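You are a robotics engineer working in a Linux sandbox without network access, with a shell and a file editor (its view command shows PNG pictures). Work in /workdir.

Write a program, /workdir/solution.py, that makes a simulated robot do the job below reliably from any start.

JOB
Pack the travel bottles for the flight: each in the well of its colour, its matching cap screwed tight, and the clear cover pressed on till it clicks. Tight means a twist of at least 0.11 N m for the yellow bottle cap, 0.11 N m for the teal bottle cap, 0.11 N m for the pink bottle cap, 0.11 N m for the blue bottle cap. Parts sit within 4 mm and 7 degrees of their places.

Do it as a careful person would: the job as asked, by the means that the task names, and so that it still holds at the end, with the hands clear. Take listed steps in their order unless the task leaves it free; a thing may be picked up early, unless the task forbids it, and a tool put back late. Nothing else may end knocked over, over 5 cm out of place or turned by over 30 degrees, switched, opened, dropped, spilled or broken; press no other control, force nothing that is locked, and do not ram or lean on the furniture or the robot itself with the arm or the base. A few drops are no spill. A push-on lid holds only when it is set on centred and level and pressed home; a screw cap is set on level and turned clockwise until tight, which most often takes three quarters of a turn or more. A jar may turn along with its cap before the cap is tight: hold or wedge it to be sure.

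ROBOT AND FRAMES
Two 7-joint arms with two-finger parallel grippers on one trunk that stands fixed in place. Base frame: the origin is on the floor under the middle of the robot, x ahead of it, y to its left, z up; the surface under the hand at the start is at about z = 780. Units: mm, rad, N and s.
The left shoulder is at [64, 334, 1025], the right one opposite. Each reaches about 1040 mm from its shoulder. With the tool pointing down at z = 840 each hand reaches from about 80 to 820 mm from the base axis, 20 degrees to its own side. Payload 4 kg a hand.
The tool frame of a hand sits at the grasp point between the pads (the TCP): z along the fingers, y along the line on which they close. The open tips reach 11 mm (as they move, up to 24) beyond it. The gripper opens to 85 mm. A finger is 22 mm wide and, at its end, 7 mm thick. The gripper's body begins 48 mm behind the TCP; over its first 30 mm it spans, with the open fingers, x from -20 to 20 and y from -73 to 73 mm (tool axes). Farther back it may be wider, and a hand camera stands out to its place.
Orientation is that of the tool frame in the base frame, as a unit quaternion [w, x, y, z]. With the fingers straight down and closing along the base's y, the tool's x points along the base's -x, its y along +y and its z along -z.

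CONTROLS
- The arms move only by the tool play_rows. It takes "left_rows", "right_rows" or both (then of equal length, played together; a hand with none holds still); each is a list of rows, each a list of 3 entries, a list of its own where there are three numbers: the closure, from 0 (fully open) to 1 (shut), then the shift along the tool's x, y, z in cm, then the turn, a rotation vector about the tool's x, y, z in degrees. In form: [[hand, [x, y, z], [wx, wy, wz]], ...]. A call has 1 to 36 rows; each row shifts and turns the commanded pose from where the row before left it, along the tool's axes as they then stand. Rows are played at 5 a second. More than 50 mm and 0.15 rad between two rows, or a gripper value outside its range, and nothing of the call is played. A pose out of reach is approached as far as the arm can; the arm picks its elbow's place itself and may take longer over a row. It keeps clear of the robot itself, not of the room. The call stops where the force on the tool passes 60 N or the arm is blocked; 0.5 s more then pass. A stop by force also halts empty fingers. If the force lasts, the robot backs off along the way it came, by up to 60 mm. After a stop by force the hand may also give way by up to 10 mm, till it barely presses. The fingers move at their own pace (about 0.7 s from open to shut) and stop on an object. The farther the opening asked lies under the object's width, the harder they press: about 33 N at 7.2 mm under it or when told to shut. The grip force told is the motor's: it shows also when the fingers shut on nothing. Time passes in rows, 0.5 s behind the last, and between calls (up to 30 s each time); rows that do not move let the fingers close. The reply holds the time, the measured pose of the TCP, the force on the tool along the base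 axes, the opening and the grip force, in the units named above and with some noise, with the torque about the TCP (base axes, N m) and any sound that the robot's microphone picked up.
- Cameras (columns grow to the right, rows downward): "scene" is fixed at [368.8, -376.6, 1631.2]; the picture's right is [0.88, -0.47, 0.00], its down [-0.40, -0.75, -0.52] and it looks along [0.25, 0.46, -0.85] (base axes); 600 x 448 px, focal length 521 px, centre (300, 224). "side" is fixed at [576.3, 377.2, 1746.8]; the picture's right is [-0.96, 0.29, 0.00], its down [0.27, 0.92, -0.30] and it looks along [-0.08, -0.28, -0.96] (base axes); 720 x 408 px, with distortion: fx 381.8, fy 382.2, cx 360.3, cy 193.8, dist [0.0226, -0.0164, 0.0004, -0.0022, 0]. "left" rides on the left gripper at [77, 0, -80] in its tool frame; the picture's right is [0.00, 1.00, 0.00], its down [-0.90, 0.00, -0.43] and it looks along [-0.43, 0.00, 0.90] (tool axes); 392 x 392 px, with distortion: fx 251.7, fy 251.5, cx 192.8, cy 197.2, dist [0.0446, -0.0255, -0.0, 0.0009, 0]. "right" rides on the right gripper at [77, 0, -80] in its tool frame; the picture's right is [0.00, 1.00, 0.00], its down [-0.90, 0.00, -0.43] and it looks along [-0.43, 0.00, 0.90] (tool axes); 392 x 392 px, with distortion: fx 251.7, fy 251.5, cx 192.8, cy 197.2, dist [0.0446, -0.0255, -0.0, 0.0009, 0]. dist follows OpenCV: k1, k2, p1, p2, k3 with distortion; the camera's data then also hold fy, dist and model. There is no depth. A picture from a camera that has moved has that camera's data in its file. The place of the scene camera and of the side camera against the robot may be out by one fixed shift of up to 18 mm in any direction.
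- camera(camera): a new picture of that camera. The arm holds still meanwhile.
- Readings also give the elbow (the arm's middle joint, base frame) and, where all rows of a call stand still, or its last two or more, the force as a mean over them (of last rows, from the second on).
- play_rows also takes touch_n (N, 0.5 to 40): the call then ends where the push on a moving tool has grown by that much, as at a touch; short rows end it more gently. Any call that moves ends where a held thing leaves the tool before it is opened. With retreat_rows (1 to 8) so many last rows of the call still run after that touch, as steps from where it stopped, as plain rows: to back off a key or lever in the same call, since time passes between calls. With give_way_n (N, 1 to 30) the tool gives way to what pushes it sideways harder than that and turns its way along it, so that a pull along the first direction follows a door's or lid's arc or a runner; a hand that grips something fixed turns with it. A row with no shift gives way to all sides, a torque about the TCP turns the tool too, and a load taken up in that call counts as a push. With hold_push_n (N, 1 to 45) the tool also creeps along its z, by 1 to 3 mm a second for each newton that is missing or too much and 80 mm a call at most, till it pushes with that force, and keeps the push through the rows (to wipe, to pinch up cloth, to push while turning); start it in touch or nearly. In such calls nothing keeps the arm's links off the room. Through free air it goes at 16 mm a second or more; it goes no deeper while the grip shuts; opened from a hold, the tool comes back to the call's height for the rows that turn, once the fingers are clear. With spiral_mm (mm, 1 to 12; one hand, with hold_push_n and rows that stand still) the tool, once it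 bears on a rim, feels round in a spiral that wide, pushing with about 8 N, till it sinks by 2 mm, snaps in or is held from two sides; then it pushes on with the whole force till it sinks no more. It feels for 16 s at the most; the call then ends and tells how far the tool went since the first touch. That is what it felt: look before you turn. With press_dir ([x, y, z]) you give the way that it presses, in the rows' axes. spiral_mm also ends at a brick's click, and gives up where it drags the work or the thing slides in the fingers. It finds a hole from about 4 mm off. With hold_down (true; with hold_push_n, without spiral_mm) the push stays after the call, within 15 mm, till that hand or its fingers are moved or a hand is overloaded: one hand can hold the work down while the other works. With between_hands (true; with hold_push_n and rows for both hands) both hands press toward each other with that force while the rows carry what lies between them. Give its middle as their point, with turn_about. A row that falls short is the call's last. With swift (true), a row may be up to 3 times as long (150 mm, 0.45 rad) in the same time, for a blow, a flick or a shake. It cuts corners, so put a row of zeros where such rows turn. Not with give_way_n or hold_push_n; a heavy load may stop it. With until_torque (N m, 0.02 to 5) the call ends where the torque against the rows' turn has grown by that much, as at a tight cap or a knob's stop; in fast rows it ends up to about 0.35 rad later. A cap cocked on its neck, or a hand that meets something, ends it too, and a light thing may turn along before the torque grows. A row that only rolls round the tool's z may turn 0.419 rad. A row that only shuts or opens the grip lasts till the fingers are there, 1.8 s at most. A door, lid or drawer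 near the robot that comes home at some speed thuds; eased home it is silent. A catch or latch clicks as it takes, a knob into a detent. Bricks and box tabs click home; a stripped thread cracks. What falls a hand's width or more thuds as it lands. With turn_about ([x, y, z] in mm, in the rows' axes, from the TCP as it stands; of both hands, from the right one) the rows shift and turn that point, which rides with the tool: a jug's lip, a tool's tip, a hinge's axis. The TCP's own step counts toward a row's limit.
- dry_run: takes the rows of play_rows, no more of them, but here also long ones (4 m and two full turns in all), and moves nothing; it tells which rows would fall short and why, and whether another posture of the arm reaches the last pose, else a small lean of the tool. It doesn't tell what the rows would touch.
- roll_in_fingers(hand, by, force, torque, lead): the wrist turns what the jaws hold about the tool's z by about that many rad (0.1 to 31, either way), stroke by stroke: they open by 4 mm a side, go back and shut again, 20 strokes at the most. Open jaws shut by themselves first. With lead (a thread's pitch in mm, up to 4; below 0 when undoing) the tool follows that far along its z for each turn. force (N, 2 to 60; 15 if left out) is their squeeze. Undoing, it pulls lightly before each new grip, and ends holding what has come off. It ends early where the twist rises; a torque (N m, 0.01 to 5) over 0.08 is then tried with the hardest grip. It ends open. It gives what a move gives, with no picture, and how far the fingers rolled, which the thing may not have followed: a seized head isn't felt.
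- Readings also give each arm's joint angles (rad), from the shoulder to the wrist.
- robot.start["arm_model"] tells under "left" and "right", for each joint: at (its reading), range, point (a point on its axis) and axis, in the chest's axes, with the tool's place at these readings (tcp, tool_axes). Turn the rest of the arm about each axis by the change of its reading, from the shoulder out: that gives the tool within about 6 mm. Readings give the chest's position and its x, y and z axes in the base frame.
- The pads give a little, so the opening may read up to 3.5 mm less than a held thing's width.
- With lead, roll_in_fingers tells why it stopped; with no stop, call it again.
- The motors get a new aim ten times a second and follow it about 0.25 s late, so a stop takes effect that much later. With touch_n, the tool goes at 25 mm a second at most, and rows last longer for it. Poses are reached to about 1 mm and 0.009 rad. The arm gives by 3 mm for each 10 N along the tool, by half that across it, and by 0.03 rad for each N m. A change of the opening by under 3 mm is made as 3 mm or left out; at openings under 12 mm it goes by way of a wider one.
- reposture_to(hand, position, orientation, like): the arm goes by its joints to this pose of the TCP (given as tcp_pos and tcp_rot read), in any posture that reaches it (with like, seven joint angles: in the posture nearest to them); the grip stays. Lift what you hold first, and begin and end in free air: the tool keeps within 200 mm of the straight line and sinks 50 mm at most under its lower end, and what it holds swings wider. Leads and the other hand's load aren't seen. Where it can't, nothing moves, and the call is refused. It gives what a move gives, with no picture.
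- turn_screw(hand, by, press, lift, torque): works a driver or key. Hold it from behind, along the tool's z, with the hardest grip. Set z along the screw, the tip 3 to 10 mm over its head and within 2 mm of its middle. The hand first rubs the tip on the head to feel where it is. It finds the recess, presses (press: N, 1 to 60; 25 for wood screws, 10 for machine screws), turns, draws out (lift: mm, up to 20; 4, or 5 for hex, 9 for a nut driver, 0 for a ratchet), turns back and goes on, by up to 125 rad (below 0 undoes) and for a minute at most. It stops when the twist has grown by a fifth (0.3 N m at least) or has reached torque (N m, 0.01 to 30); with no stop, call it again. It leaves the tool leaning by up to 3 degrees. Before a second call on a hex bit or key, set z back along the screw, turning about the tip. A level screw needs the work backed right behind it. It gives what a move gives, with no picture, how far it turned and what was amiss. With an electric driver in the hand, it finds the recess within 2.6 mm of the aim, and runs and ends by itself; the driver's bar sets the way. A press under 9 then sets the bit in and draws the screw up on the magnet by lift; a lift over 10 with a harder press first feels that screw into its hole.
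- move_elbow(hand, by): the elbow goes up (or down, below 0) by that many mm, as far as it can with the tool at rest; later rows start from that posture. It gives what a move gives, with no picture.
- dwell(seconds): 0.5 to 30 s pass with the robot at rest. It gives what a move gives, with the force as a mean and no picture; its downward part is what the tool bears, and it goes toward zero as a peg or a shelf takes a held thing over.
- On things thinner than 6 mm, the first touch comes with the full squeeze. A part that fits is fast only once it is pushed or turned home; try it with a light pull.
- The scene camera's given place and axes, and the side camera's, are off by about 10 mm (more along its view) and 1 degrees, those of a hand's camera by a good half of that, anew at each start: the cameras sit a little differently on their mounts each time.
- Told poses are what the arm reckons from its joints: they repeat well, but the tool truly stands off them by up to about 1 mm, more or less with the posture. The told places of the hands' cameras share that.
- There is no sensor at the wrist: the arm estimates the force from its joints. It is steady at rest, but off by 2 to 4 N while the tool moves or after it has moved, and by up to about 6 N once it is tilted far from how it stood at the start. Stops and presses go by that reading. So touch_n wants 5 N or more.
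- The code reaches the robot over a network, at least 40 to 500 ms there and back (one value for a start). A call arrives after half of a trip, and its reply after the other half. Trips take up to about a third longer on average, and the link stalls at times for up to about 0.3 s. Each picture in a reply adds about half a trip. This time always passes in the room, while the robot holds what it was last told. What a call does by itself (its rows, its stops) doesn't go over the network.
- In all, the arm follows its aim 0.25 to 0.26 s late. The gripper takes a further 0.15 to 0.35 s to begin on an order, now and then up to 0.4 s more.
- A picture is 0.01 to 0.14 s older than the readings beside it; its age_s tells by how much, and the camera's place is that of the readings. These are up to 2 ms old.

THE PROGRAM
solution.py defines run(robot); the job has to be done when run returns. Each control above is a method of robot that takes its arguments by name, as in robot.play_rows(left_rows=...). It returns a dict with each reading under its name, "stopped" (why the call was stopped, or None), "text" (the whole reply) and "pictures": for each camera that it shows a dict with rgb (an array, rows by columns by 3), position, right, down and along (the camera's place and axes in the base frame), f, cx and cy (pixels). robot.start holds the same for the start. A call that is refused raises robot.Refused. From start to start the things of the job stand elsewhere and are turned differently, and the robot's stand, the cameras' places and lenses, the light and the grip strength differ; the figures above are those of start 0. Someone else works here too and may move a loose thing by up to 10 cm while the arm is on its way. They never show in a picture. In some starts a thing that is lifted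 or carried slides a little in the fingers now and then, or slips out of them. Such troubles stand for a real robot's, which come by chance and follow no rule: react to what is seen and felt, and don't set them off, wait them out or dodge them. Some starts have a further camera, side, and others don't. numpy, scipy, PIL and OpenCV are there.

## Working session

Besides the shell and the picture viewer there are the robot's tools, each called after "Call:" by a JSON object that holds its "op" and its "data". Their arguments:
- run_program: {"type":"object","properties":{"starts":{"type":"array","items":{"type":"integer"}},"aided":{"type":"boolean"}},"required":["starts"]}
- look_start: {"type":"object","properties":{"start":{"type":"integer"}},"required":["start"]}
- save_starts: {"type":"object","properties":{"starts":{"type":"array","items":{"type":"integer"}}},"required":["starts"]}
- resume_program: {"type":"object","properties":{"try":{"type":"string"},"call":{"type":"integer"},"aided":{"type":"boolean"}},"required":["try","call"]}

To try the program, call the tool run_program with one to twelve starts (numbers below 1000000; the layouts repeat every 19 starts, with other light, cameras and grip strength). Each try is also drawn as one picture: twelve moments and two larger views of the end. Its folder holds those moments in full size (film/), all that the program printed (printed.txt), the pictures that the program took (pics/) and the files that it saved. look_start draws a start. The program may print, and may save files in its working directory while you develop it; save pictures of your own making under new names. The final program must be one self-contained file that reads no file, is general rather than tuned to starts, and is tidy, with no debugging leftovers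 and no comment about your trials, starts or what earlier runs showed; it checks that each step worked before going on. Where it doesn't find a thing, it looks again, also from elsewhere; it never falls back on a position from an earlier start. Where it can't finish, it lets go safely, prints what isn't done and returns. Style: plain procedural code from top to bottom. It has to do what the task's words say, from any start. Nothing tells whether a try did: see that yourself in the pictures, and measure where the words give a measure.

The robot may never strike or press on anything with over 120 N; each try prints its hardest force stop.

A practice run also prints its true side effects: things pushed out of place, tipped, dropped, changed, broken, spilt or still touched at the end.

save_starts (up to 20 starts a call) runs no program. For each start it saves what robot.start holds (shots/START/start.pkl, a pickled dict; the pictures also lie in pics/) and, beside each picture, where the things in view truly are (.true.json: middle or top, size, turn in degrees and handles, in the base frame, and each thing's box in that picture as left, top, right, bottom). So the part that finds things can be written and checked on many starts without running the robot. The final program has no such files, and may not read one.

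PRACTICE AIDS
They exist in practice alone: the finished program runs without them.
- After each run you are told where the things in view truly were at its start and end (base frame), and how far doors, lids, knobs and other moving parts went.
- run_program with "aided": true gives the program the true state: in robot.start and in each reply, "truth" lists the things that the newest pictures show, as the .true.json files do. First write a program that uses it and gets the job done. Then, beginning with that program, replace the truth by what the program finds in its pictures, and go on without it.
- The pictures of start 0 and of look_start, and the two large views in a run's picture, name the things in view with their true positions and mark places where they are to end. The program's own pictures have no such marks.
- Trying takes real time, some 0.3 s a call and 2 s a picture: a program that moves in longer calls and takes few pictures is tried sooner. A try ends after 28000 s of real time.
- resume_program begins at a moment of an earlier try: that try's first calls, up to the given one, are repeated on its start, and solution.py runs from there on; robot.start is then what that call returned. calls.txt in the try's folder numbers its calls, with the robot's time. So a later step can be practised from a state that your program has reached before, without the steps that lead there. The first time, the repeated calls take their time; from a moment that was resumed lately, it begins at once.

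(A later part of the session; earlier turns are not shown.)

View /workdir/dev/a.png

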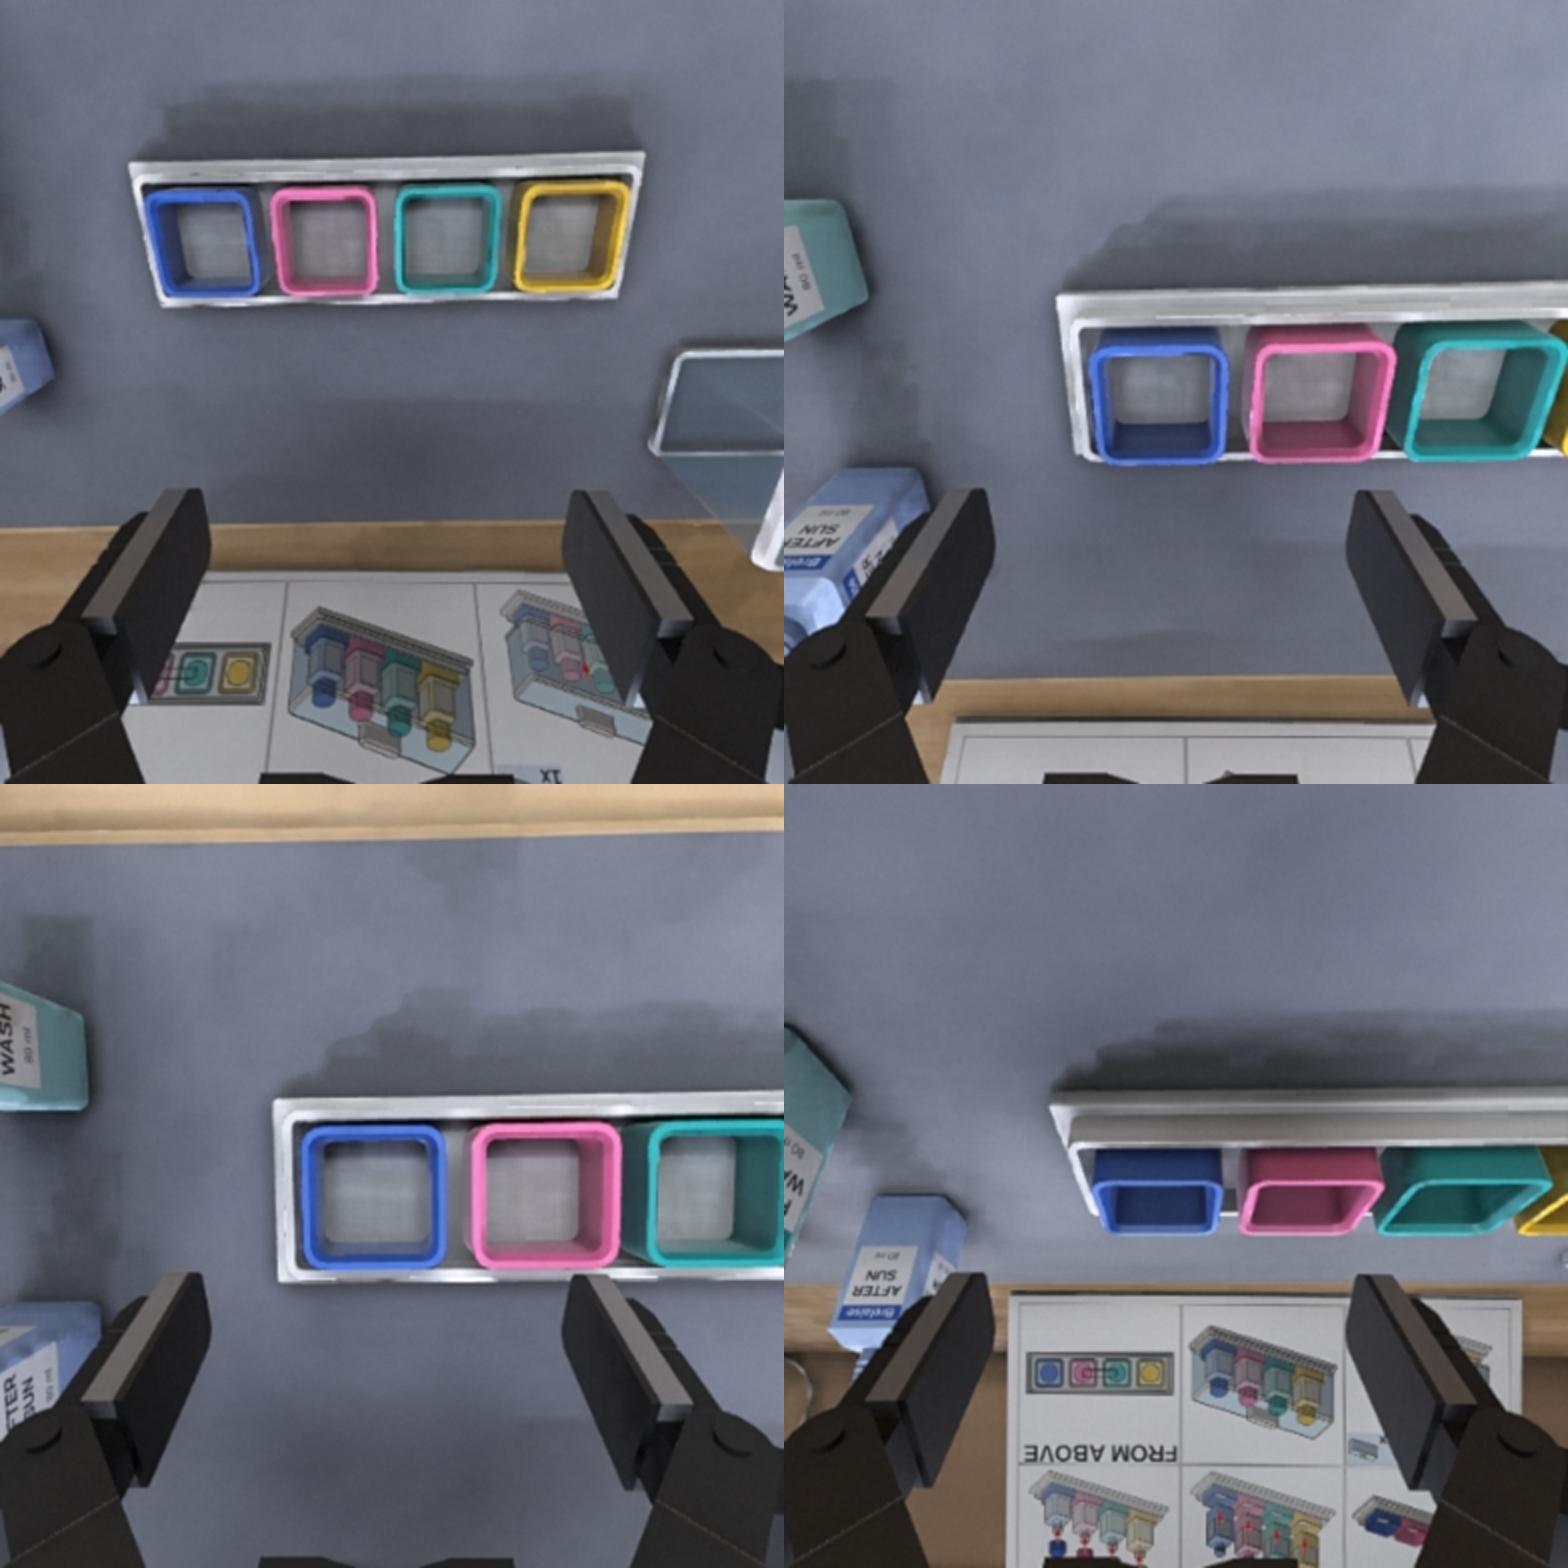

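View /workdir/dev/b.png

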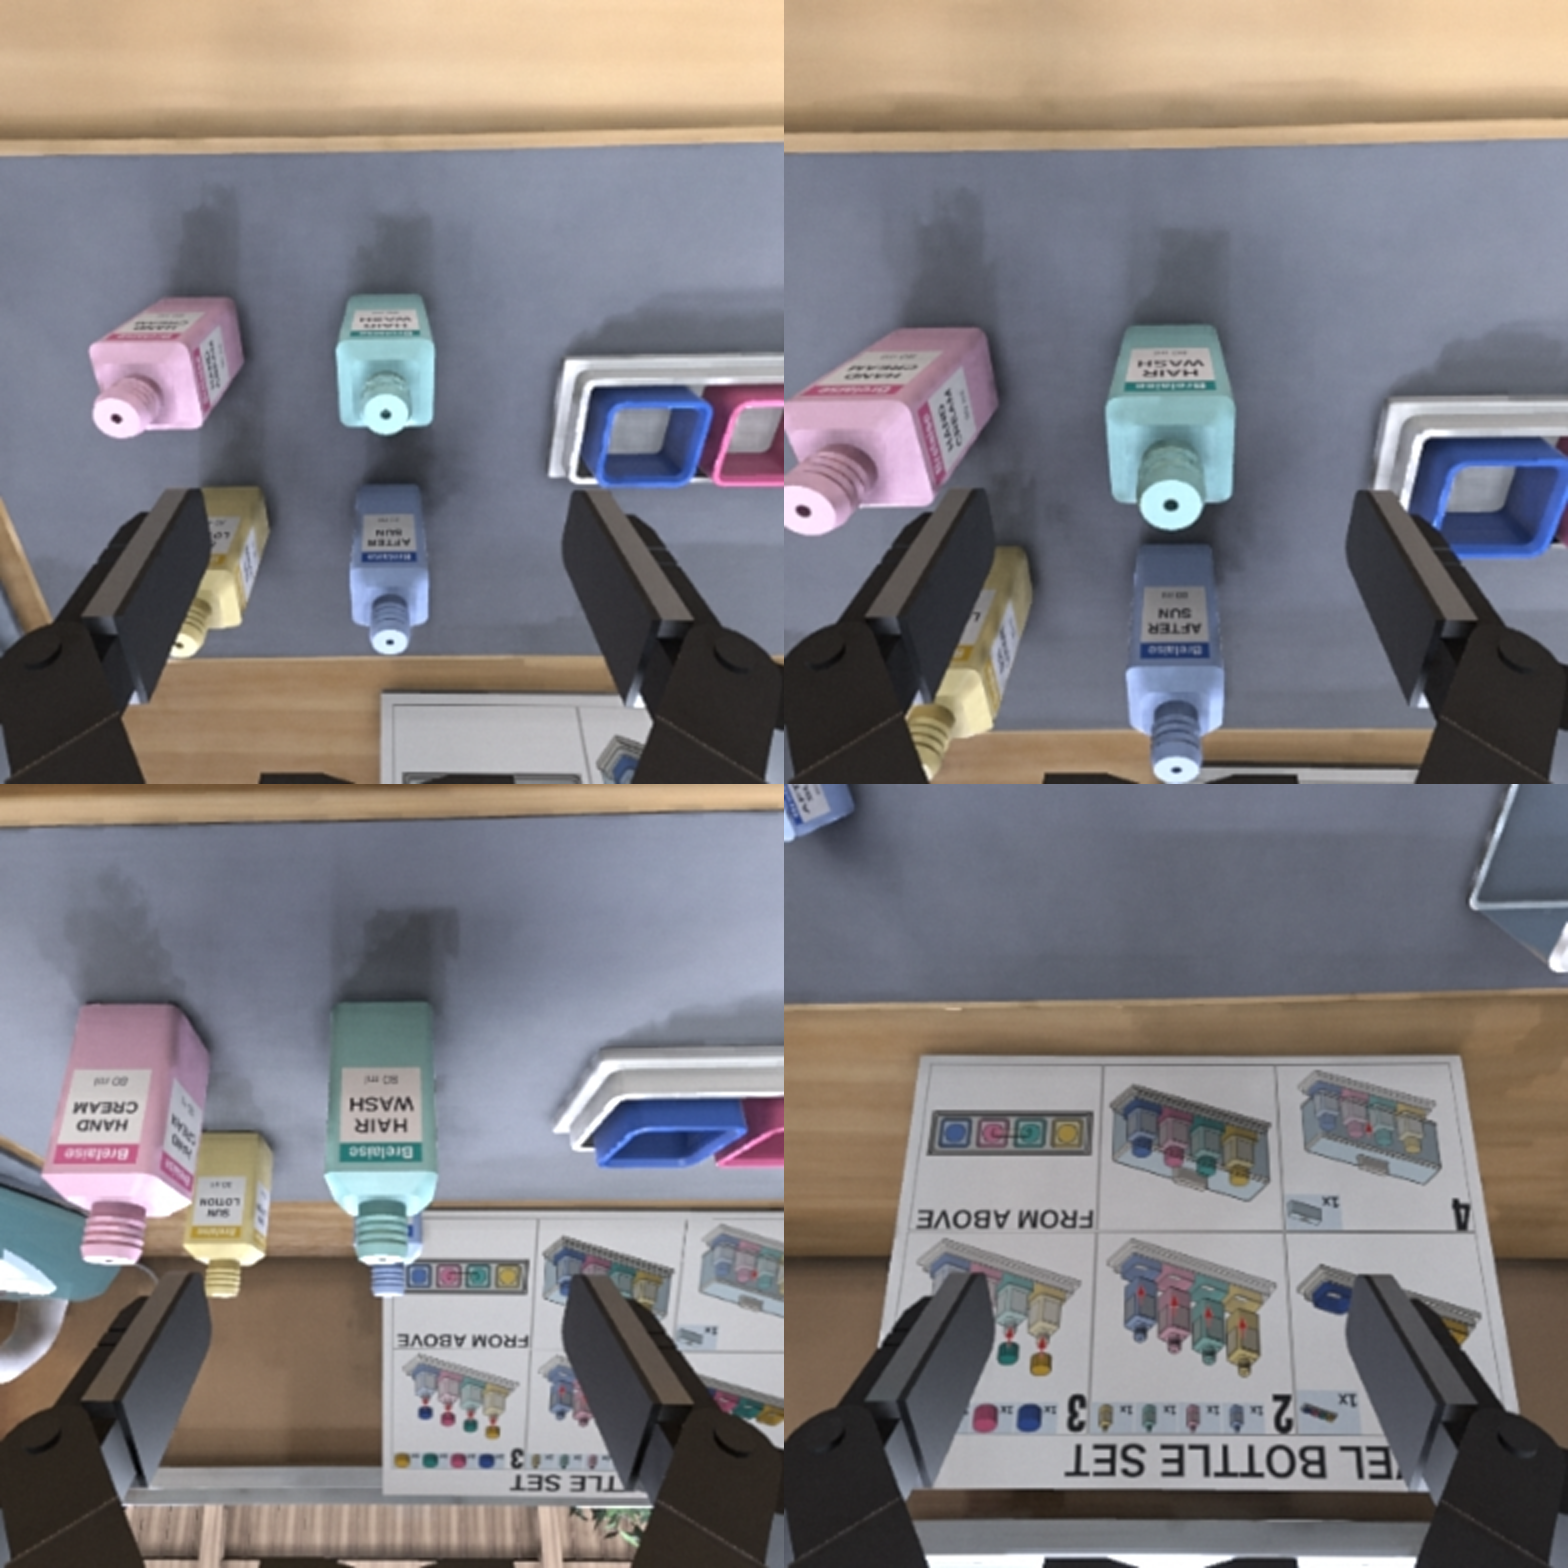

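View /workdir/dev/c.png

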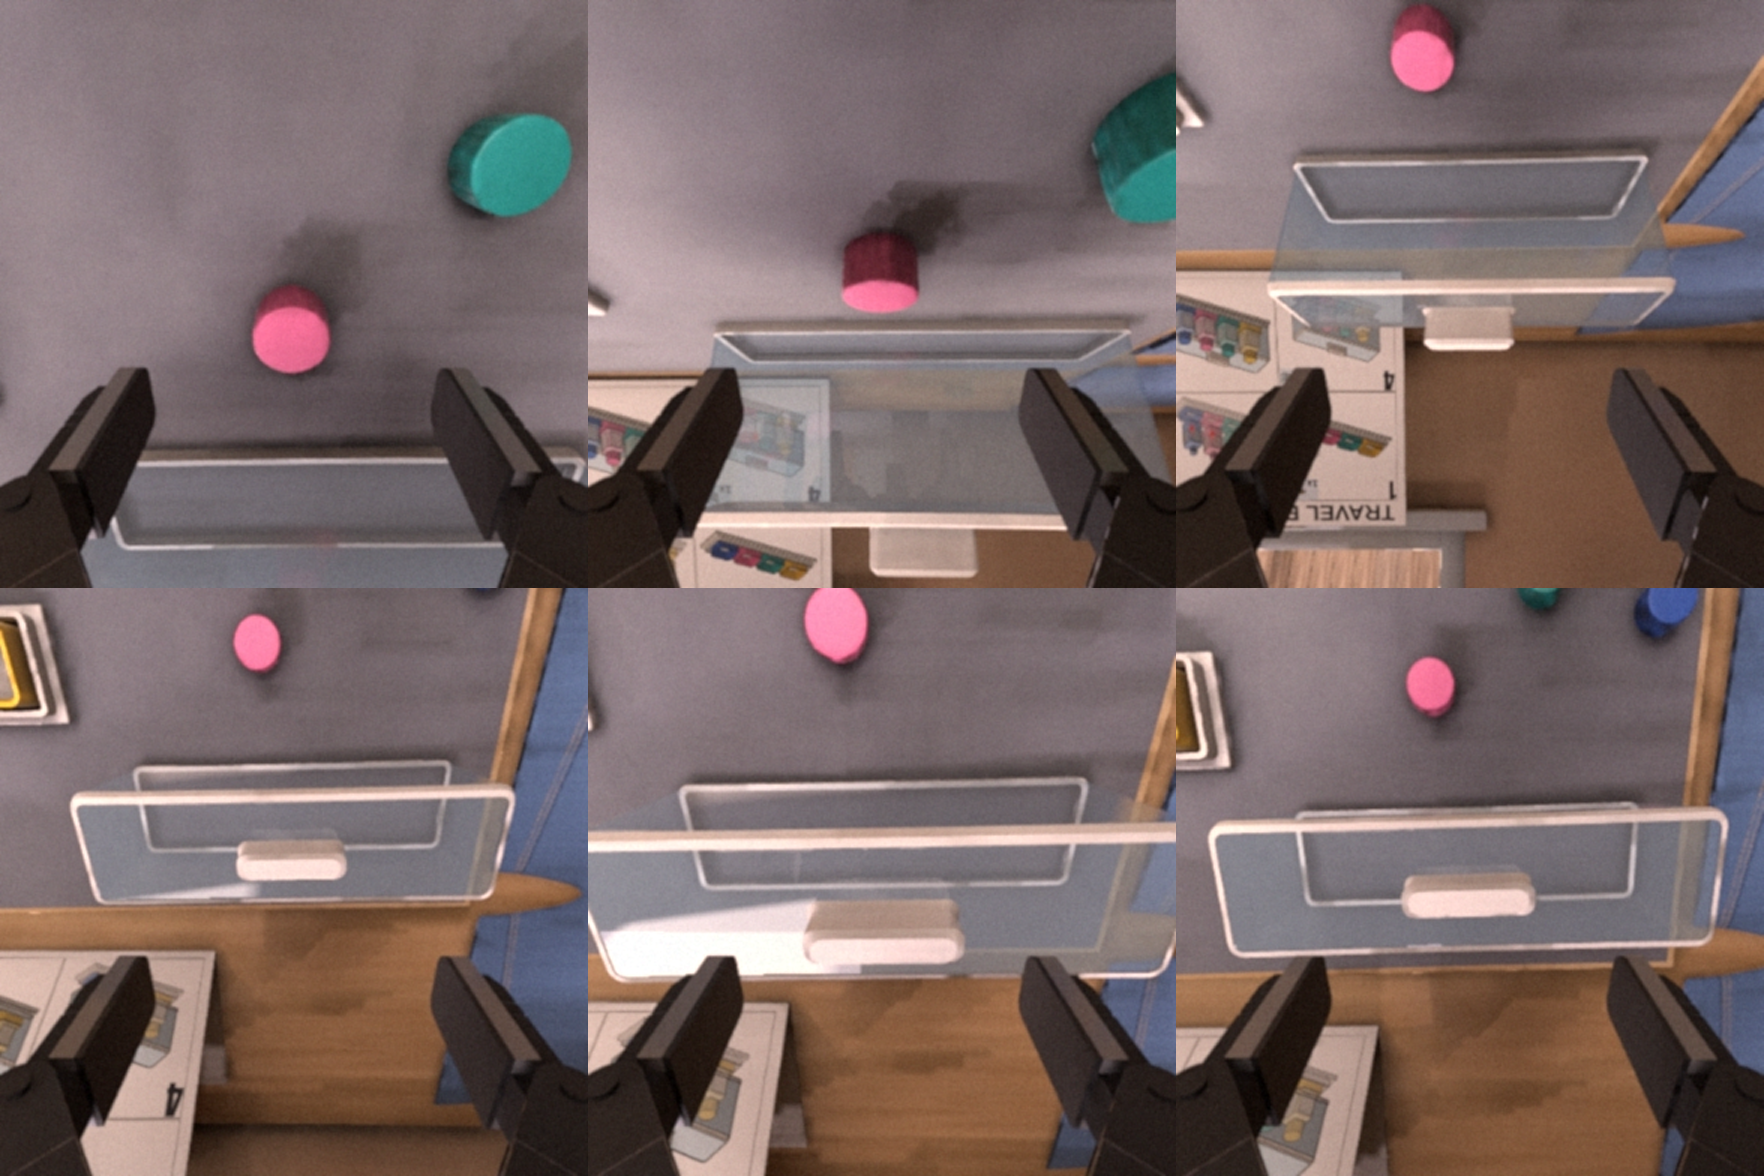

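```bash
cd /workdir; cat > dev/lib1.py <<'E'
import numpy as np, cv2, pickle, time
from scipy.spatial.transform import Rotation as Rot
LAST={}
GRIP={'left':0.0,'right':0.0}
CMD={}
def q2R(q): return Rot.from_quat([q[1],q[2],q[3],q[0]]).as_matrix()
def R2q(R):
    q=Rot.from_matrix(R).as_quat(); return [float(q[3]),float(q[0]),float(q[1]),float(q[2])]
def rz(d): return Rot.from_euler('z',d,degrees=True).as_matrix()
def ry(d): return Rot.from_euler('y',d,degrees=True).as_matrix()
def rx(d): return Rot.from_euler('x',d,degrees=True).as_matrix()
def ori(yaw,lean=0): return rz(yaw)@ry(-lean)@np.diag([1.,-1,-1])
def keep(r):
    LAST.update(r); return r
def pose(h): return np.array(LAST[h+'_tcp_pos'],float), q2R(LAST[h+'_tcp_rot'])
STD=('t','text','stopped','truth','pictures')
def extra(r): return {k:v for k,v in r.items() if k not in STD and not k.startswith(('left_','right_','chest')) and 'joints allow' not in k}
def show(r,h,tag):
    p2,R2=pose(h); p,R=CMD.get(h,(p2,R2))
    print(f"t{r['t']:.1f} {h[0]} {tag} {np.round(p,1)} e{np.round(p2-p,1)} r{np.round(np.degrees(Rot.from_matrix(R2@R.T).as_rotvec()),1)} F{r[h+'_ft_force']} T{r[h+'_wrist_torque']} o{r[h+'_opening']} g{r[h+'_grasp_force']}",r['stopped'] or '',extra(r) or '')
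def rows_to(p0,R0,p1,R1,g,mm=40,rad=0.12):
    w=Rot.from_matrix(R0.T@R1).as_rotvec()
    n=max(1,int(np.ceil(np.linalg.norm(p1-p0)/mm)),int(np.ceil(np.linalg.norm(w)/rad)))
    rows=[];R=R0
    for i in range(n):
        rows.append([float(g),(R.T@(p1-p0)/n/10).tolist(),np.degrees(w/n).tolist()])
        R=R@Rot.from_rotvec(w/n).as_matrix()
    return rows
def move(robot,h,p,R=None,w=None,mm=40,rad=0.12,**kw):
    p0,R0=CMD.get(h,pose(h))
    if R is None: R=R0
    if w is not None: GRIP[h]=1-w/85
    p=np.array(p,float)
    rows=rows_to(p0,R0,p,R,GRIP[h],mm,rad)
    for i in range(0,len(rows),36):
        r=keep(robot.play_rows(**{h+'_rows':rows[i:i+36]},**kw))
        if r['stopped']: break
    CMD[h]=(p,R); show(r,h,'to')
    if r['stopped'] or np.linalg.norm(pose(h)[0]-p)>3: CMD[h]=pose(h)
    return r
def still(robot,h,n=1,w=None,**kw):
    if w is not None: GRIP[h]=1-w/85
    r=keep(robot.play_rows(**{h+'_rows':[[float(GRIP[h]),[0,0,0],[0,0,0]]]*n},**kw))
    show(r,h,f'still w={w}')
    return r
def repost(robot,h,p,R,like=None):
    r=keep(robot.reposture_to(hand=h,position=[float(v) for v in p],orientation=R2q(R),**({'like':like} if like else {})))
    CMD[h]=(np.array(p,float),R); show(r,h,'repost'); print(r[h+'_joint angles'])
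SHOTS=[]
def snap(robot,h,tag):
    r=keep(robot.camera(camera=h))
    SHOTS.append(dict(tag=tag,hand=h,r=r))
    pickle.dump(SHOTS,open('shots.pkl','wb'))
    return r
def truth(r): return {t['name']:t for t in r['truth']}
def tell(robot,h,*names):
    T=truth(snap(robot,h,'tell'))
    for n in names: print('   ',{k:v for k,v in T.get(n,{}).items() if k not in('size','box')})
E
cat > dev/t2.py <<'E'
def run(robot):
    keep(robot.start)
    T=truth(robot.start); h='right'
    c=np.array(T['bottle caddy']['centre'])
    repost(robot,'left',[450,350,1080],ori(0,20),[0,0.3,0,1.5,0,1.2,0])
    repost(robot,h,[500,-330,1050],ori(0,20),[0,0.3,0,1.5,0,1.2,0])
    b=np.array(T['teal travel bottle']['centre'])
    p=b+[0,0,90]
    move(robot,h,p,ori(0,0),w=60)
    still(robot,h);still(robot,h,3)
    for d in ([0.3,0,0],[0.6,0,0],[1,0,0],[2,0,0],[1,0,0],[0,0,0],[0,.5,0],[0,1,0],[0,2,0],[0,1,0],[0,0,0]): move(robot,h,p+d)
    snap(robot,h,'pre')
    move(robot,h,b+[0,0,22],mm=15)
    still(robot,h,1,w=20)
    tell(robot,h,'teal travel bottle')
    move(robot,h,b+[0,0,70],mm=15)
    w=c+[0,27,0];w[2]=b[2]
    move(robot,h,w+[0,0,70],mm=25)
    tell(robot,h,'teal travel bottle')
    move(robot,h,w+[0,0,58],mm=25)
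    tell(robot,h,'teal travel bottle')
    move(robot,h,w+[0,0,20],mm=4,touch_n=6)
    still(robot,h,2)
    tell(robot,h,'teal travel bottle','bottle caddy')
    still(robot,h,1,w=44)
    move(robot,h,w+[0,0,100],mm=15)
    tell(robot,h,'teal travel bottle','bottle caddy')
    move(robot,h,[500,-330,1000])
    h='left'
    k=np.array(T['teal bottle cap']['centre'])
    move(robot,h,k+[0,0,60],ori(-90,0),w=50)
    snap(robot,h,'pre')
    move(robot,h,k+[0,0,18],mm=10)
    still(robot,h,1,w=15)
    tell(robot,h,'teal bottle cap')
    move(robot,h,k+[0,0,125],mm=20)
    tell(robot,h,'teal bottle cap')
    k2=np.array([550,-30,799.])
    move(robot,h,k2+[0,0,40],mm=25)
    move(robot,h,k2+[0,0,15],mm=3,touch_n=5)
    still(robot,h,1,w=45)
    move(robot,h,k2+[0,0,100],mm=25)
    tell(robot,h,'teal bottle cap')
    k=np.array(truth(LAST)['teal bottle cap']['centre'])
    move(robot,h,[480,300,1000])
    h='right'
    move(robot,h,k+[0,0,160],ori(0,0),w=50)
    move(robot,h,k+[0,0,18],mm=15)
    still(robot,h,1,w=15)
    move(robot,h,k+[0,0,125],mm=20)
    w[2]=k[2]
    move(robot,h,w+[0,0,125],mm=20)
    tell(robot,h,'teal bottle cap','teal travel bottle')
    move(robot,h,w+[0,0,90],mm=3,touch_n=5)
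    tell(robot,h,'teal bottle cap','teal travel bottle')
    r=keep(robot.roll_in_fingers(hand=h,by=15,force=15,torque=0.15,lead=3)); show(r,h,'roll'); print(r['text'][-300:])
    CMD[h]=pose(h)
    tell(robot,h,'teal bottle cap','teal travel bottle','bottle caddy')
    move(robot,h,w+[0,0,140],mm=10,w=40)
    tell(robot,h,'teal bottle cap','teal travel bottle','bottle caddy')
E
cat dev/lib1.py dev/t2.py > solution.py
```

```text
(no output)
```

Call:
{"op": "run_program", "data": {"starts": [8], "aided": true}}

```text
start 8: the program ran to its end; ended at 173 s after 57 calls; force stops 0; side effects: none; picture: runs/003_start8/film.png
truly, at the start (base frame, mm): bottle caddy middle [645.0, -110.0, 805.0], turned -90.0 degrees; yellow travel bottle middle [705.0, -410.0, 834.0], turned -90.0 degrees; teal travel bottle middle [595.0, -320.0, 834.0], turned -90.0 degrees; pink travel bottle middle [595.0, -410.0, 834.0], turned -90.0 degrees; blue travel bottle middle [705.0, -320.0, 834.0], turned -90.0 degrees; yellow bottle cap middle [575.0, 80.0, 799.0], turned -90.0 degrees; teal bottle cap middle [575.0, 220.0, 799.0], turned -90.0 degrees; pink bottle cap middle [495.0, -134.0, 794.0], turned 8.0 degrees; blue bottle cap middle [525.0, 304.0, 799.0], turned 22.0 degrees; clear caddy cover middle [745.0, 170.0, 852.0], turned -90.0 degrees; grey felt board middle [675.0, -110.0, 784.0], turned -90.0 degrees
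truly, at the end (base frame, mm): bottle caddy middle [641.0, -111.0, 805.0], turned -94.0 degrees; yellow travel bottle middle [705.0, -410.0, 834.0], turned -90.0 degrees; teal travel bottle middle [643.0, -84.0, 842.0], turned -94.0 degrees; pink travel bottle middle [595.0, -410.0, 834.0], turned -90.0 degrees; blue travel bottle middle [705.0, -320.0, 834.0], turned -90.0 degrees; yellow bottle cap middle [575.0, 80.0, 799.0], turned -90.0 degrees; teal bottle cap middle [643.0, -84.0, 880.0], turned -94.0 degrees; pink bottle cap middle [495.0, -134.0, 794.0], turned 8.0 degrees; blue bottle cap middle [525.0, 304.0, 799.0], turned 22.0 degrees; clear caddy cover middle [745.0, 170.0, 852.0], turned -90.0 degrees; grey felt board middle [675.0, -110.0, 784.0], turned -90.0 degrees; leaflet middle [960.0, -110.0, 913.0], turned -90.0 degrees
truly, parts that move: iron heat dial turns from 0 (shut) to 270 (open) degrees: 0 at the start, 0 to 0 on the way, 0 at the end
o [549. -30. 924.] e[ 0.1 -2.1  0.2] r[0.1 0.3 0. ] F[0.6, 0.9, 0.4] T[0.0, -0.02, -0.2] o28.8 g35.8  
t98.1 r to [645. -83. 924.] e[ 0.1 -1.8 -0.1] r[0.1 0.3 0.1] F[1.1, 2.3, 0.8] T[-0.22, 0.26, -0.13] o28.8 g35.6  
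    {'name': 'teal bottle cap', 'centre': [646.0, -85.0, 906.0], 'yaw': -90.0, 'tilt': 0, 'foot_top_z': [896.0, 916.0]}
    {'name': 'teal travel bottle', 'centre': [645.0, -83.0, 842.0], 'yaw': -90.0, 'tilt': 0, 'foot_top_z': [797.0, 887.0]}
t101.8 r to [645. -83. 889.] e[ 0.4 -0.9 16.2] r[0.1 0.2 0.1] F[0.5, 0.4, 0.9] T[-0.01, 0.03, 0.09] o28.8 g35.8 stopped in row 9 (right hand): the force on the tool changed by as much as was asked; the commanded pose now lies on the row's line, as far along as the tool got {'stopped in row 9 (right hand)': "the force on the tool changed by as much as was asked; the commanded pose now lies on the row's line, as far along as the tool got"}
    {'name': 'teal bottle cap', 'centre': [646.0, -84.0, 886.0], 'yaw': -90.0, 'tilt': 0, 'foot_top_z': [876.0, 897.0]}
    {'name': 'teal travel bottle', 'centre': [646.0, -84.0, 842.0], 'yaw': -90.0, 'tilt': 0, 'foot_top_z': [797.0, 887.0]}
t169.7 r roll [645.4 -83.9 905.2] e[-1.8  0.3 -5.5] r[ 0.9  0.6 -3.6] F[-0.6, 2.2, -0.6] T[-0.29, -0.09, 0.12] o43.9 g0.1 the twist at the wrist rose to the torque asked for {'fingers rolled': 12.357, 'strokes': 7}
right_joint angles: [0.377, 0.902, -0.028, 0.915, 0.0, 1.328, -0.454]
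right_elbow: [369.0, -214.1, 1285.9]
chest position: [0.2, 0.0, 1024.9]
chest axes: [[1.0, 0.0, 0.0], [0.0, 1.0, 0.0], [0.0, 0.0, 1.0]]
fingers rolled: 12.357
strokes: 7
stopped: the twist at the wrist rose to the torque asked for
    {'name': 'teal bottle cap', 'centre': [643.0, -84.0, 880.0], 'yaw': -94.0, 'tilt': 0, 'foot_top_z': [870.0, 890.0]}
    {'name': 'teal travel bottle', 'centre': [643.0, -84.0, 842.0], 'yaw': -94.0, 'tilt': 0, 'foot_top_z': [797.0, 887.0]}
    {'name': 'bottle caddy', 'centre': [641.0, -111.0, 805.0], 'yaw': -94.0, 'tilt': 0, 'foot_top_z': [789.0, 821.0]}
t172.3 r to [645. -83. 939.] e[-0.4  0.   0.2] r[-0.  -0.1  0. ] F[0.5, 0.3, -0.5] T[-0.14, 0.0, -0.07] o40.0 g0.0  
    {'name': 'teal bottle cap', 'centre': [643.0, -84.0, 880.0], 'yaw': -94.0, 'tilt': 0, 'foot_top_z': [870.0, 890.0]}
    {'name': 'teal travel bottle', 'centre': [643.0, -84.0, 842.0], 'yaw': -94.0, 'tilt': 0, 'foot_top_z': [797.0, 887.0]}
    {'name': 'bottle caddy', 'centre': [641.0, -111.0, 805.0], 'yaw': -94.0, 'tilt': 0, 'foot_top_z': [789.0, 821.0]}
```

```bash
cd /workdir; d=$(ls -d runs/* | tail -1); head -c 7000 $d/printed.txt
```

```text
t7.7 l repost [ 450.  350. 1080.] e[-0.1  0.1  0.1] r[-0.   0.1  0.1] F[-0.2, -0.2, 2.1] T[-0.08, 0.25, 0.05] o85.1 g0.0  
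[-0.255, -0.044, -0.171, 1.852, -0.042, 0.988, 0.098]
t16.0 r repost [ 500. -330. 1050.] e[ 0.2 -0.5  0.6] r[-0.  -0.   0.2] F[1.3, 0.7, 0.5] T[-0.14, 0.29, -0.1] o85.1 g0.2  
[-0.225, 0.098, -0.239, 1.81, 0.031, 0.888, -0.021]
t17.9 r to [ 595. -320.  924.] e[-0.1  0.  -0.1] r[-0.1  0.  -0.1] F[-0.3, 0.3, 0.8] T[-0.01, -0.03, 0.01] o60.5 g0.0  
t19.1 r still w=None [ 595. -320.  924.] e[-0.6 -0.4 -0.3] r[ 0.  -0.2 -0.2] F[1.0, 0.1, -0.6] T[0.02, 0.24, 0.09] o60.5 g0.1  
t20.7 r still w=None [ 595. -320.  924.] e[-0.6 -0.4 -0.4] r[ 0.  -0.2 -0.2] F[1.3, 0.2, -0.5] T[0.02, 0.29, 0.09] o60.5 g0.1  
t21.9 r to [ 595.3 -320.   924. ] e[ 0.1  0.2 -0.2] r[ 0.  -0.2 -0.2] F[0.1, 0.3, 0.0] T[-0.08, 0.17, 0.06] o60.5 g0.0  
t23.1 r to [ 595.6 -320.   924. ] e[-0.2  0.2 -0.2] r[ 0.  -0.2 -0.2] F[0.1, 0.2, -0.2] T[-0.07, 0.17, 0.05] o60.5 g0.0  
t24.4 r to [ 596. -320.  924.] e[-0.6  0.2 -0.3] r[ 0.  -0.2 -0.2] F[0.1, 0.3, -0.2] T[-0.08, 0.15, 0.07] o60.5 g0.2  
t25.8 r to [ 597. -320.  924.] e[0.  0.3 0. ] r[ 0.  -0.2 -0.2] F[0.6, 0.8, 0.4] T[-0.19, 0.09, 0.08] o60.5 g0.0  
t27.1 r to [ 596. -320.  924.] e[-0.4  0.  -0.1] r[ 0.  -0.2 -0.2] F[0.6, 0.7, 0.3] T[-0.12, 0.13, 0.08] o60.5 g0.1  
t28.3 r to [ 595. -320.  924.] e[-0.2 -0.3 -0.4] r[ 0.  -0.2 -0.2] F[0.5, 1.5, 0.4] T[-0.14, 0.2, -0.04] o60.5 g0.1  
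t29.4 r to [ 595.  -319.5  924. ] e[-0.4  0.4 -0.3] r[ 0.  -0.2 -0.2] F[0.4, 1.3, -0.2] T[-0.02, 0.14, 0.0] o60.5 g0.2  
t30.6 r to [ 595. -319.  924.] e[-0.3 -0.2 -0.1] r[ 0.  -0.2 -0.2] F[0.6, 1.3, -0.3] T[-0.03, 0.16, -0.01] o60.5 g0.0  
t31.9 r to [ 595. -318.  924.] e[-1.  -0.2 -0.2] r[ 0.  -0.2 -0.2] F[0.6, 0.6, 0.1] T[0.11, 0.12, 0.04] o60.5 g0.1  
t33.1 r to [ 595. -319.  924.] e[-0.3 -0.4  0.2] r[ 0.  -0.2 -0.2] F[0.9, 0.9, -0.4] T[0.09, 0.2, -0.02] o60.5 g0.1  
t34.2 r to [ 595. -320.  924.] e[-0.1 -0.3  0.1] r[ 0.  -0.2 -0.2] F[0.9, 0.5, -0.1] T[0.01, 0.23, -0.01] o60.5 g0.1  
t37.0 r to [ 595. -320.  856.] e[ 0.   0.3 -0.9] r[ 0.  -0.1 -0.2] F[-0.2, 0.0, 0.7] T[0.0, -0.12, 0.22] o60.5 g0.1  
t38.9 r still w=20 [ 595. -320.  856.] e[-0.2  0.2  0.4] r[ 0.  -0.2 -0.2] F[0.3, 0.0, 0.9] T[0.0, -0.01, 0.1] o34.7 g35.9  
    {'name': 'teal travel bottle', 'centre': [595.0, -320.0, 834.0], 'yaw': -90.0, 'tilt': 0, 'foot_top_z': [789.0, 879.0]}
t41.5 r to [ 595. -320.  904.] e[-0.5  0.2  0.1] r[ 0.  -0.2 -0.2] F[1.0, 1.5, -0.5] T[-0.19, 0.19, -0.34] o34.7 g35.6  
t44.8 r to [645. -83. 904.] e[-0.2  0.2 -0.3] r[-0.1 -0.2 -0.2] F[-0.2, 0.6, -1.8] T[-0.03, -0.09, 0.07] o34.7 g35.4  
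    {'name': 'teal travel bottle', 'centre': [645.0, -83.0, 882.0], 'yaw': -90.0, 'tilt': 0, 'foot_top_z': [837.0, 927.0]}
t46.8 r to [645. -83. 892.] e[-0.2  0.3 -0.7] r[-0.1 -0.2 -0.2] F[1.2, 2.4, 0.8] T[-0.41, 0.31, 0.16] o34.7 g36.3  
    {'name': 'teal travel bottle', 'centre': [645.0, -83.0, 870.0], 'yaw': -90.0, 'tilt': 0, 'foot_top_z': [825.0, 915.0]}
t50.5 r to [645. -83. 854.] e[-0.1  0.2 10.2] r[-0.1 -0.2 -0.2] F[2.1, 2.4, 0.9] T[-0.46, 0.33, 0.18] o34.7 g35.7 stopped in row 10 (right hand): the force on the tool changed by as much as was asked; the commanded pose now lies on the row's line, as far along as the tool got {'stopped in row 10 (right hand)': "the force on the tool changed by as much as was asked; the commanded pose now lies on the row's line, as far along as the tool got"}
t51.9 r still w=None [644.9 -82.8 864.2] e[0. 0. 0.] r[0. 0. 0.] F[2.2, 2.1, 0.5] T[-0.43, 0.3, 0.18] o34.7 g35.9  
    {'name': 'teal travel bottle', 'centre': [645.0, -83.0, 842.0], 'yaw': -90.0, 'tilt': 0, 'foot_top_z': [797.0, 887.0]}
    {'name': 'bottle caddy', 'centre': [645.0, -110.0, 805.0], 'yaw': -90.0, 'tilt': 0, 'foot_top_z': [789.0, 821.0]}
t54.4 r still w=44 [644.9 -82.8 864.2] e[0.  0.  0.1] r[0. 0. 0.] F[2.3, 2.6, 0.5] T[-0.48, 0.29, 0.17] o43.9 g0.0  
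t56.5 r to [645. -83. 934.] e[0.2 0.  0.2] r[ 0.1 -0.   0. ] F[-1.0, 2.0, -0.4] T[-0.18, -0.12, -0.21] o43.9 g0.0  
    {'name': 'teal travel bottle', 'centre': [645.0, -83.0, 842.0], 'yaw': -90.0, 'tilt': 0, 'foot_top_z': [797.0, 887.0]}
    {'name': 'bottle caddy', 'centre': [645.0, -110.0, 805.0], 'yaw': -90.0, 'tilt': 0, 'foot_top_z': [789.0, 821.0]}
t60.0 r to [ 500. -330. 1000.] e[ 0.7 -1.2  0.8] r[ 0.3 -0.   0.1] F[0.3, 1.1, 0.1] T[-0.09, 0.02, 0.03] o43.9 g0.2  
t63.7 l to [575. 220. 859.] e[-1.   0.2 -1. ] r[ 0.1  0.2 -0.2] F[-0.8, 1.7, 2.0] T[-0.26, -0.04, 0.08] o50.4 g0.1  
t66.5 l to [575. 220. 817.] e[-0.4  0.1 -0.7] r[ 0.1  0.2 -0. ] F[-0.3, 0.2, 1.2] T[-0.15, -0.18, -0.06] o50.4 g0.1  
t68.2 l still w=15 [575. 220. 817.] e[-0.4  0.2 -0.5] r[-0.   0.3 -0. ] F[-0.3, 0.3, 1.6] T[-0.16, -0.2, -0.06] o28.8 g35.6  
    {'name': 'teal bottle cap', 'centre': [575.0, 220.0, 799.0], 'yaw': -90.0, 'tilt': 0, 'foot_top_z': [789.0, 809.0]}
t71.1 l to [575. 220. 924.] e[ 0.   0.3 -0.7] r[-0.   0.3 -0. ] F[-0.1, 1.5, 0.1] T[-0.39, -0.02, 0.17] o28.8 g36.1  
    {'name': 'teal bottle cap', 'centre': [575.0, 221.0, 906.0], 'yaw': -90.0, 'tilt': 0, 'foot_top_z': [896.0, 916.0]}
t75.1 l to [550. -30. 839.] e[-0.3  0.5 -0.8] r[ 0.2  0.  -0. ] F[1.3, 1.7, 1.3] T[-0.26, 0.21, -0.06] o28.8 g35.7  
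t78.4 l to [550. -30. 814.] e[-0.6  0.3  2.7] r[ 0.  -0.2 -0. ] F[-0.1, -0.3, 1.9] T[0.02, -0.12, -0.02] o28.8 g35.6 stopped in row 9 (left hand): the force on the tool changed by as much as was asked; the commanded pose now lies on the row's line, as far along as the tool got {'stopped in row 9 (left hand)': "the force on the tool changed by as much as was asked; the commanded pose now lies on the row's line, as far along as the tool got"}
t80.1 l still w=45 [549.4 -29.7 816.7] e[-0.1  0.1 -0.1] r[0. 0. 0.] F[-0.2, -0.3, 1.4] T[0.05, -0.14, -0.03] o45.5 g0.0  
t82.0 l to [550. -30. 899.] e[0.  0.5 0.3] r[-0.1  0.1 -0. ] F[0.5, 0.2, 1.3] T[0.01, 0.16, -0.05] o45.5 g0.1  
    {'name': 'teal bottle cap', 'centre': [549.0, -30.0, 799.0], 'yaw': -90.0, 'tilt': 0, 'foot_top_z': [789.0, 809.0]}
t86.3 l to [ 480.  300. 1000.] e[1.  0.2 0.4] r[-0.   0.3  0.1] F[0.9, 0.6, -0.5] T[-0.15, -0.08, 0.08] o45.5 g0.1  
t88.9 r to [549. -30. 959.] e[-0.1 -1.4  1.1] r[-0.2  0.2 -0.1] F[-0.7, 0.2, 0.7] T[-0.02, -0.22, 0.05] o50.0 g0.1  
t91.9 r to [549. -30. 817.] e[ 0.1 -1.6  0.9] r[0.1 0.3 0. ] F[0.2, 1.9, 0.7] T[-0.23, -0.03, 0.1] o50.0 g0.1  
t93.5 r still w=15 [549. -30. 817.] e[ 0.1 -1.6  0.9] r[0.1 0.3 0. ] F[0.4, 1.8, 0.6] T[-0.21, 0.01, 0.1] o28.8 g35.4  
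t95.8 r to [549. -30. 924.] e[ 0.1 -2.1  0.2] r[0.1 0.3 0. ] F[0.6, 0.9, 0.4] T[0.0, -0.02, -0.2] o28.8 g35.8  
t98.1 r to [645. -83. 924.] e[ 0.1 -1.8 -0.1] r[0.1 0.3 0.1] F[1.1, 2.3, 0.8] T[-0.22, 0.26, -0.13] o28.8 g35.6  
    {'name': 'teal bottle cap', 'centre': [646.0, -85.0, 906.0], 'yaw': -90.0, 'tilt': 0, 'foot_top_z': [896.0, 916.0]}
    {'name': 'teal travel bottle', 'centre': [645.0, -83.0, 842.0], 'yaw': -90.0, 'tilt': 0, 'foot_top_z': [797.0, 887.0]}
t101.8 r to [645. -83. 889.] e
```

```bash
cd /workdir; tail -6 runs/003_start8/calls.txt; sed -i "s/and 'joints allow' not in k}/and 'joints allow' not in k and not k.startswith('stopped')}/; s/r\['stopped'\] or '',extra/(r['stopped'] or '')[:90],extra/" dev/lib1.py
cat > dev/t3.py <<'E'
def run(robot):
    keep(robot.start); h='right'; GRIP[h]=1-15/85
    tot=0
    def tr(r):
        T=truth(r); return [(T[n]['centre'],T[n]['yaw']) for n in ('teal bottle cap','teal travel bottle','bottle caddy')]
    for stroke in range(4):
        still(robot,h,1,w=38)
        q=LAST['right_joint angles'][6]
        n=int((2.9-q)/0.4)
        r=keep(robot.play_rows(right_rows=[[GRIP[h],[0,0,0],[0,0,-22.9]]]*n)); print(r['right_joint angles'],r['right joints allow a turn about the tool\'s z of'])
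        still(robot,h,1,w=15)
        for i in range(16):
            r=keep(robot.play_rows(right_rows=[[GRIP[h],[0,0,0],[0,0,10]]]*2,hold_push_n=12)); tot+=20
            print(tot,r['right_tcp_pos'],r['right_ft_force'],r['right_wrist_torque'],tr(r),r['stopped'] or '',extra(r))
E
cat dev/lib1.py dev/t3.py > solution.py
```

```text
52 101.8 s play_rows
53 102.3 s camera
54 169.7 s roll_in_fingers
55 170.2 s camera
56 172.3 s play_rows
57 172.8 s camera
```

Call:
{"op": "resume_program", "data": {"try": "003_start8", "call": 53, "aided": true}}

```text
start 8: the program ran to its end; ended at 243 s after 76 calls; force stops 0; side effects: tb board is still touched; picture: runs/004_start8/film.png
truly, at the start (base frame, mm): bottle caddy middle [645.0, -110.0, 805.0], turned -90.0 degrees; yellow travel bottle middle [705.0, -410.0, 834.0], turned -90.0 degrees; teal travel bottle middle [595.0, -320.0, 834.0], turned -90.0 degrees; pink travel bottle middle [595.0, -410.0, 834.0], turned -90.0 degrees; blue travel bottle middle [705.0, -320.0, 834.0], turned -90.0 degrees; yellow bottle cap middle [575.0, 80.0, 799.0], turned -90.0 degrees; teal bottle cap middle [575.0, 220.0, 799.0], turned -90.0 degrees; pink bottle cap middle [495.0, -134.0, 794.0], turned 8.0 degrees; blue bottle cap middle [525.0, 304.0, 799.0], turned 22.0 degrees; clear caddy cover middle [745.0, 170.0, 852.0], turned -90.0 degrees; grey felt board middle [675.0, -110.0, 784.0], turned -90.0 degrees
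truly, at the end (base frame, mm): bottle caddy middle [586.0, -64.0, 805.0], turned 77.0 degrees; yellow travel bottle middle [705.0, -410.0, 834.0], turned -90.0 degrees; teal travel bottle middle [580.0, -92.0, 842.0], turned 77.0 degrees; pink travel bottle middle [595.0, -410.0, 834.0], turned -90.0 degrees; blue travel bottle middle [705.0, -320.0, 834.0], turned -90.0 degrees; yellow bottle cap middle [575.0, 80.0, 799.0], turned -90.0 degrees; teal bottle cap middle [580.0, -92.0, 881.0], turned -162.0 degrees; pink bottle cap middle [495.0, -134.0, 794.0], turned 8.0 degrees; blue bottle cap middle [525.0, 304.0, 799.0], turned 22.0 degrees; clear caddy cover middle [748.0, 174.0, 852.0], turned -90.0 degrees; grey felt board middle [675.0, -110.0, 784.0], turned -90.0 degrees; leaflet middle [960.0, -110.0, 913.0], turned -90.0 degrees
truly, parts that move: iron heat dial turns from 0 (shut) to 270 (open) degrees: 0 at the start, 0 to 0 on the way, 0 at the end
, -89.0, 881.0], -124.0), ([658.0, -89.0, 842.0], 149.0), ([633.0, -76.0, 805.0], 154.0)]  {}
1020 [646.3, -82.1, 870.0] [3.3, 2.5, 12.7] [-0.31, 0.16, 0.89] [([656.0, -93.0, 881.0], -143.0), ([656.0, -93.0, 842.0], 131.0), ([636.0, -73.0, 805.0], 135.0)]  {}
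1040 [646.3, -81.5, 869.3] [1.9, 3.4, 10.6] [-0.22, -0.15, 0.76] [([652.0, -96.0, 881.0], -159.0), ([652.0, -95.0, 842.0], 114.0), ([638.0, -71.0, 805.0], 120.0)]  {}
1060 [646.5, -82.4, 868.8] [0.3, 2.0, 12.4] [-0.29, -0.17, 0.83] [([648.0, -98.0, 881.0], -175.0), ([648.0, -98.0, 842.0], 98.0), ([641.0, -71.0, 805.0], 104.0)]  {}
1080 [646.3, -82.7, 868.2] [1.5, 2.9, 9.8] [-0.37, -0.15, 0.81] [([643.0, -100.0, 881.0], 171.0), ([643.0, -100.0, 842.0], 85.0), ([643.0, -72.0, 805.0], 90.0)]  {}
1100 [646.5, -82.8, 861.8] [1.0, 1.7, 2.2] [-0.15, -0.05, 0.05] [([627.0, -105.0, 882.0], 175.0), ([628.0, -105.0, 843.0], 88.0), ([631.0, -76.0, 805.0], 88.0)] stopped in row 2 (right hand): the held thing left the tool; the commanded pose is now the measured one {}
1120 [646.8, -84.8, 852.8] [3.2, 1.8, 1.8] [-0.26, 0.02, 0.13] [([624.0, -106.0, 881.0], 173.0), ([624.0, -106.0, 842.0], 87.0), ([627.0, -77.0, 805.0], 87.0)]  {}
1140 [646.4, -83.8, 844.7] [1.8, 0.1, 2.4] [-0.15, 0.17, 0.22] [([619.0, -105.0, 881.0], 172.0), ([619.0, -105.0, 842.0], 85.0), ([623.0, -77.0, 805.0], 85.0)]  {}
1160 [649.0, -84.7, 844.7] [2.5, -1.4, 9.9] [-0.12, 0.24, 0.08] [([615.0, -104.0, 882.0], 172.0), ([617.0, -104.0, 843.0], 86.0), ([623.0, -77.0, 805.0], 85.0)]  {}
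1180 [652.8, -89.8, 846.6] [8.7, -4.9, 16.0] [-0.43, 0.51, 0.32] [([609.0, -103.0, 883.0], 172.0), ([614.0, -104.0, 844.0], 85.0), ([621.0, -76.0, 806.0], 85.0)]  {}
1200 [646.0, -83.7, 838.0] [1.3, 0.8, 1.4] [-0.14, 0.07, -0.12] [([593.0, -92.0, 881.0], 167.0), ([594.0, -92.0, 842.0], 80.0), ([599.0, -65.0, 805.0], 80.0)]  {}
1220 [647.5, -85.3, 830.0] [3.5, -0.6, 3.0] [-0.01, 0.46, 0.19] [([580.0, -88.0, 883.0], 167.0), ([587.0, -90.0, 845.0], 80.0), ([598.0, -65.0, 806.0], 80.0)]  {}
1240 [647.1, -84.8, 824.6] [3.7, -0.2, 5.6] [-0.01, 0.55, -0.02] [([570.0, -78.0, 887.0], -175.0), ([580.0, -85.0, 849.0], 78.0), ([595.0, -64.0, 810.0], 80.0)]  {}
1260 [645.8, -84.2, 815.5] [2.5, 0.1, 2.0] [0.12, 0.4, 0.1] [([568.0, -77.0, 885.0], -164.0), ([574.0, -85.0, 847.0], 75.0), ([586.0, -64.0, 806.0], 77.0)]  {}
1280 [646.9, -83.3, 812.8] [0.7, 0.7, 6.2] [-0.25, -0.05, 0.09] [([580.0, -92.0, 882.0], -162.0), ([580.0, -92.0, 842.0], 77.0), ([586.0, -64.0, 805.0], 77.0)]  {}
```

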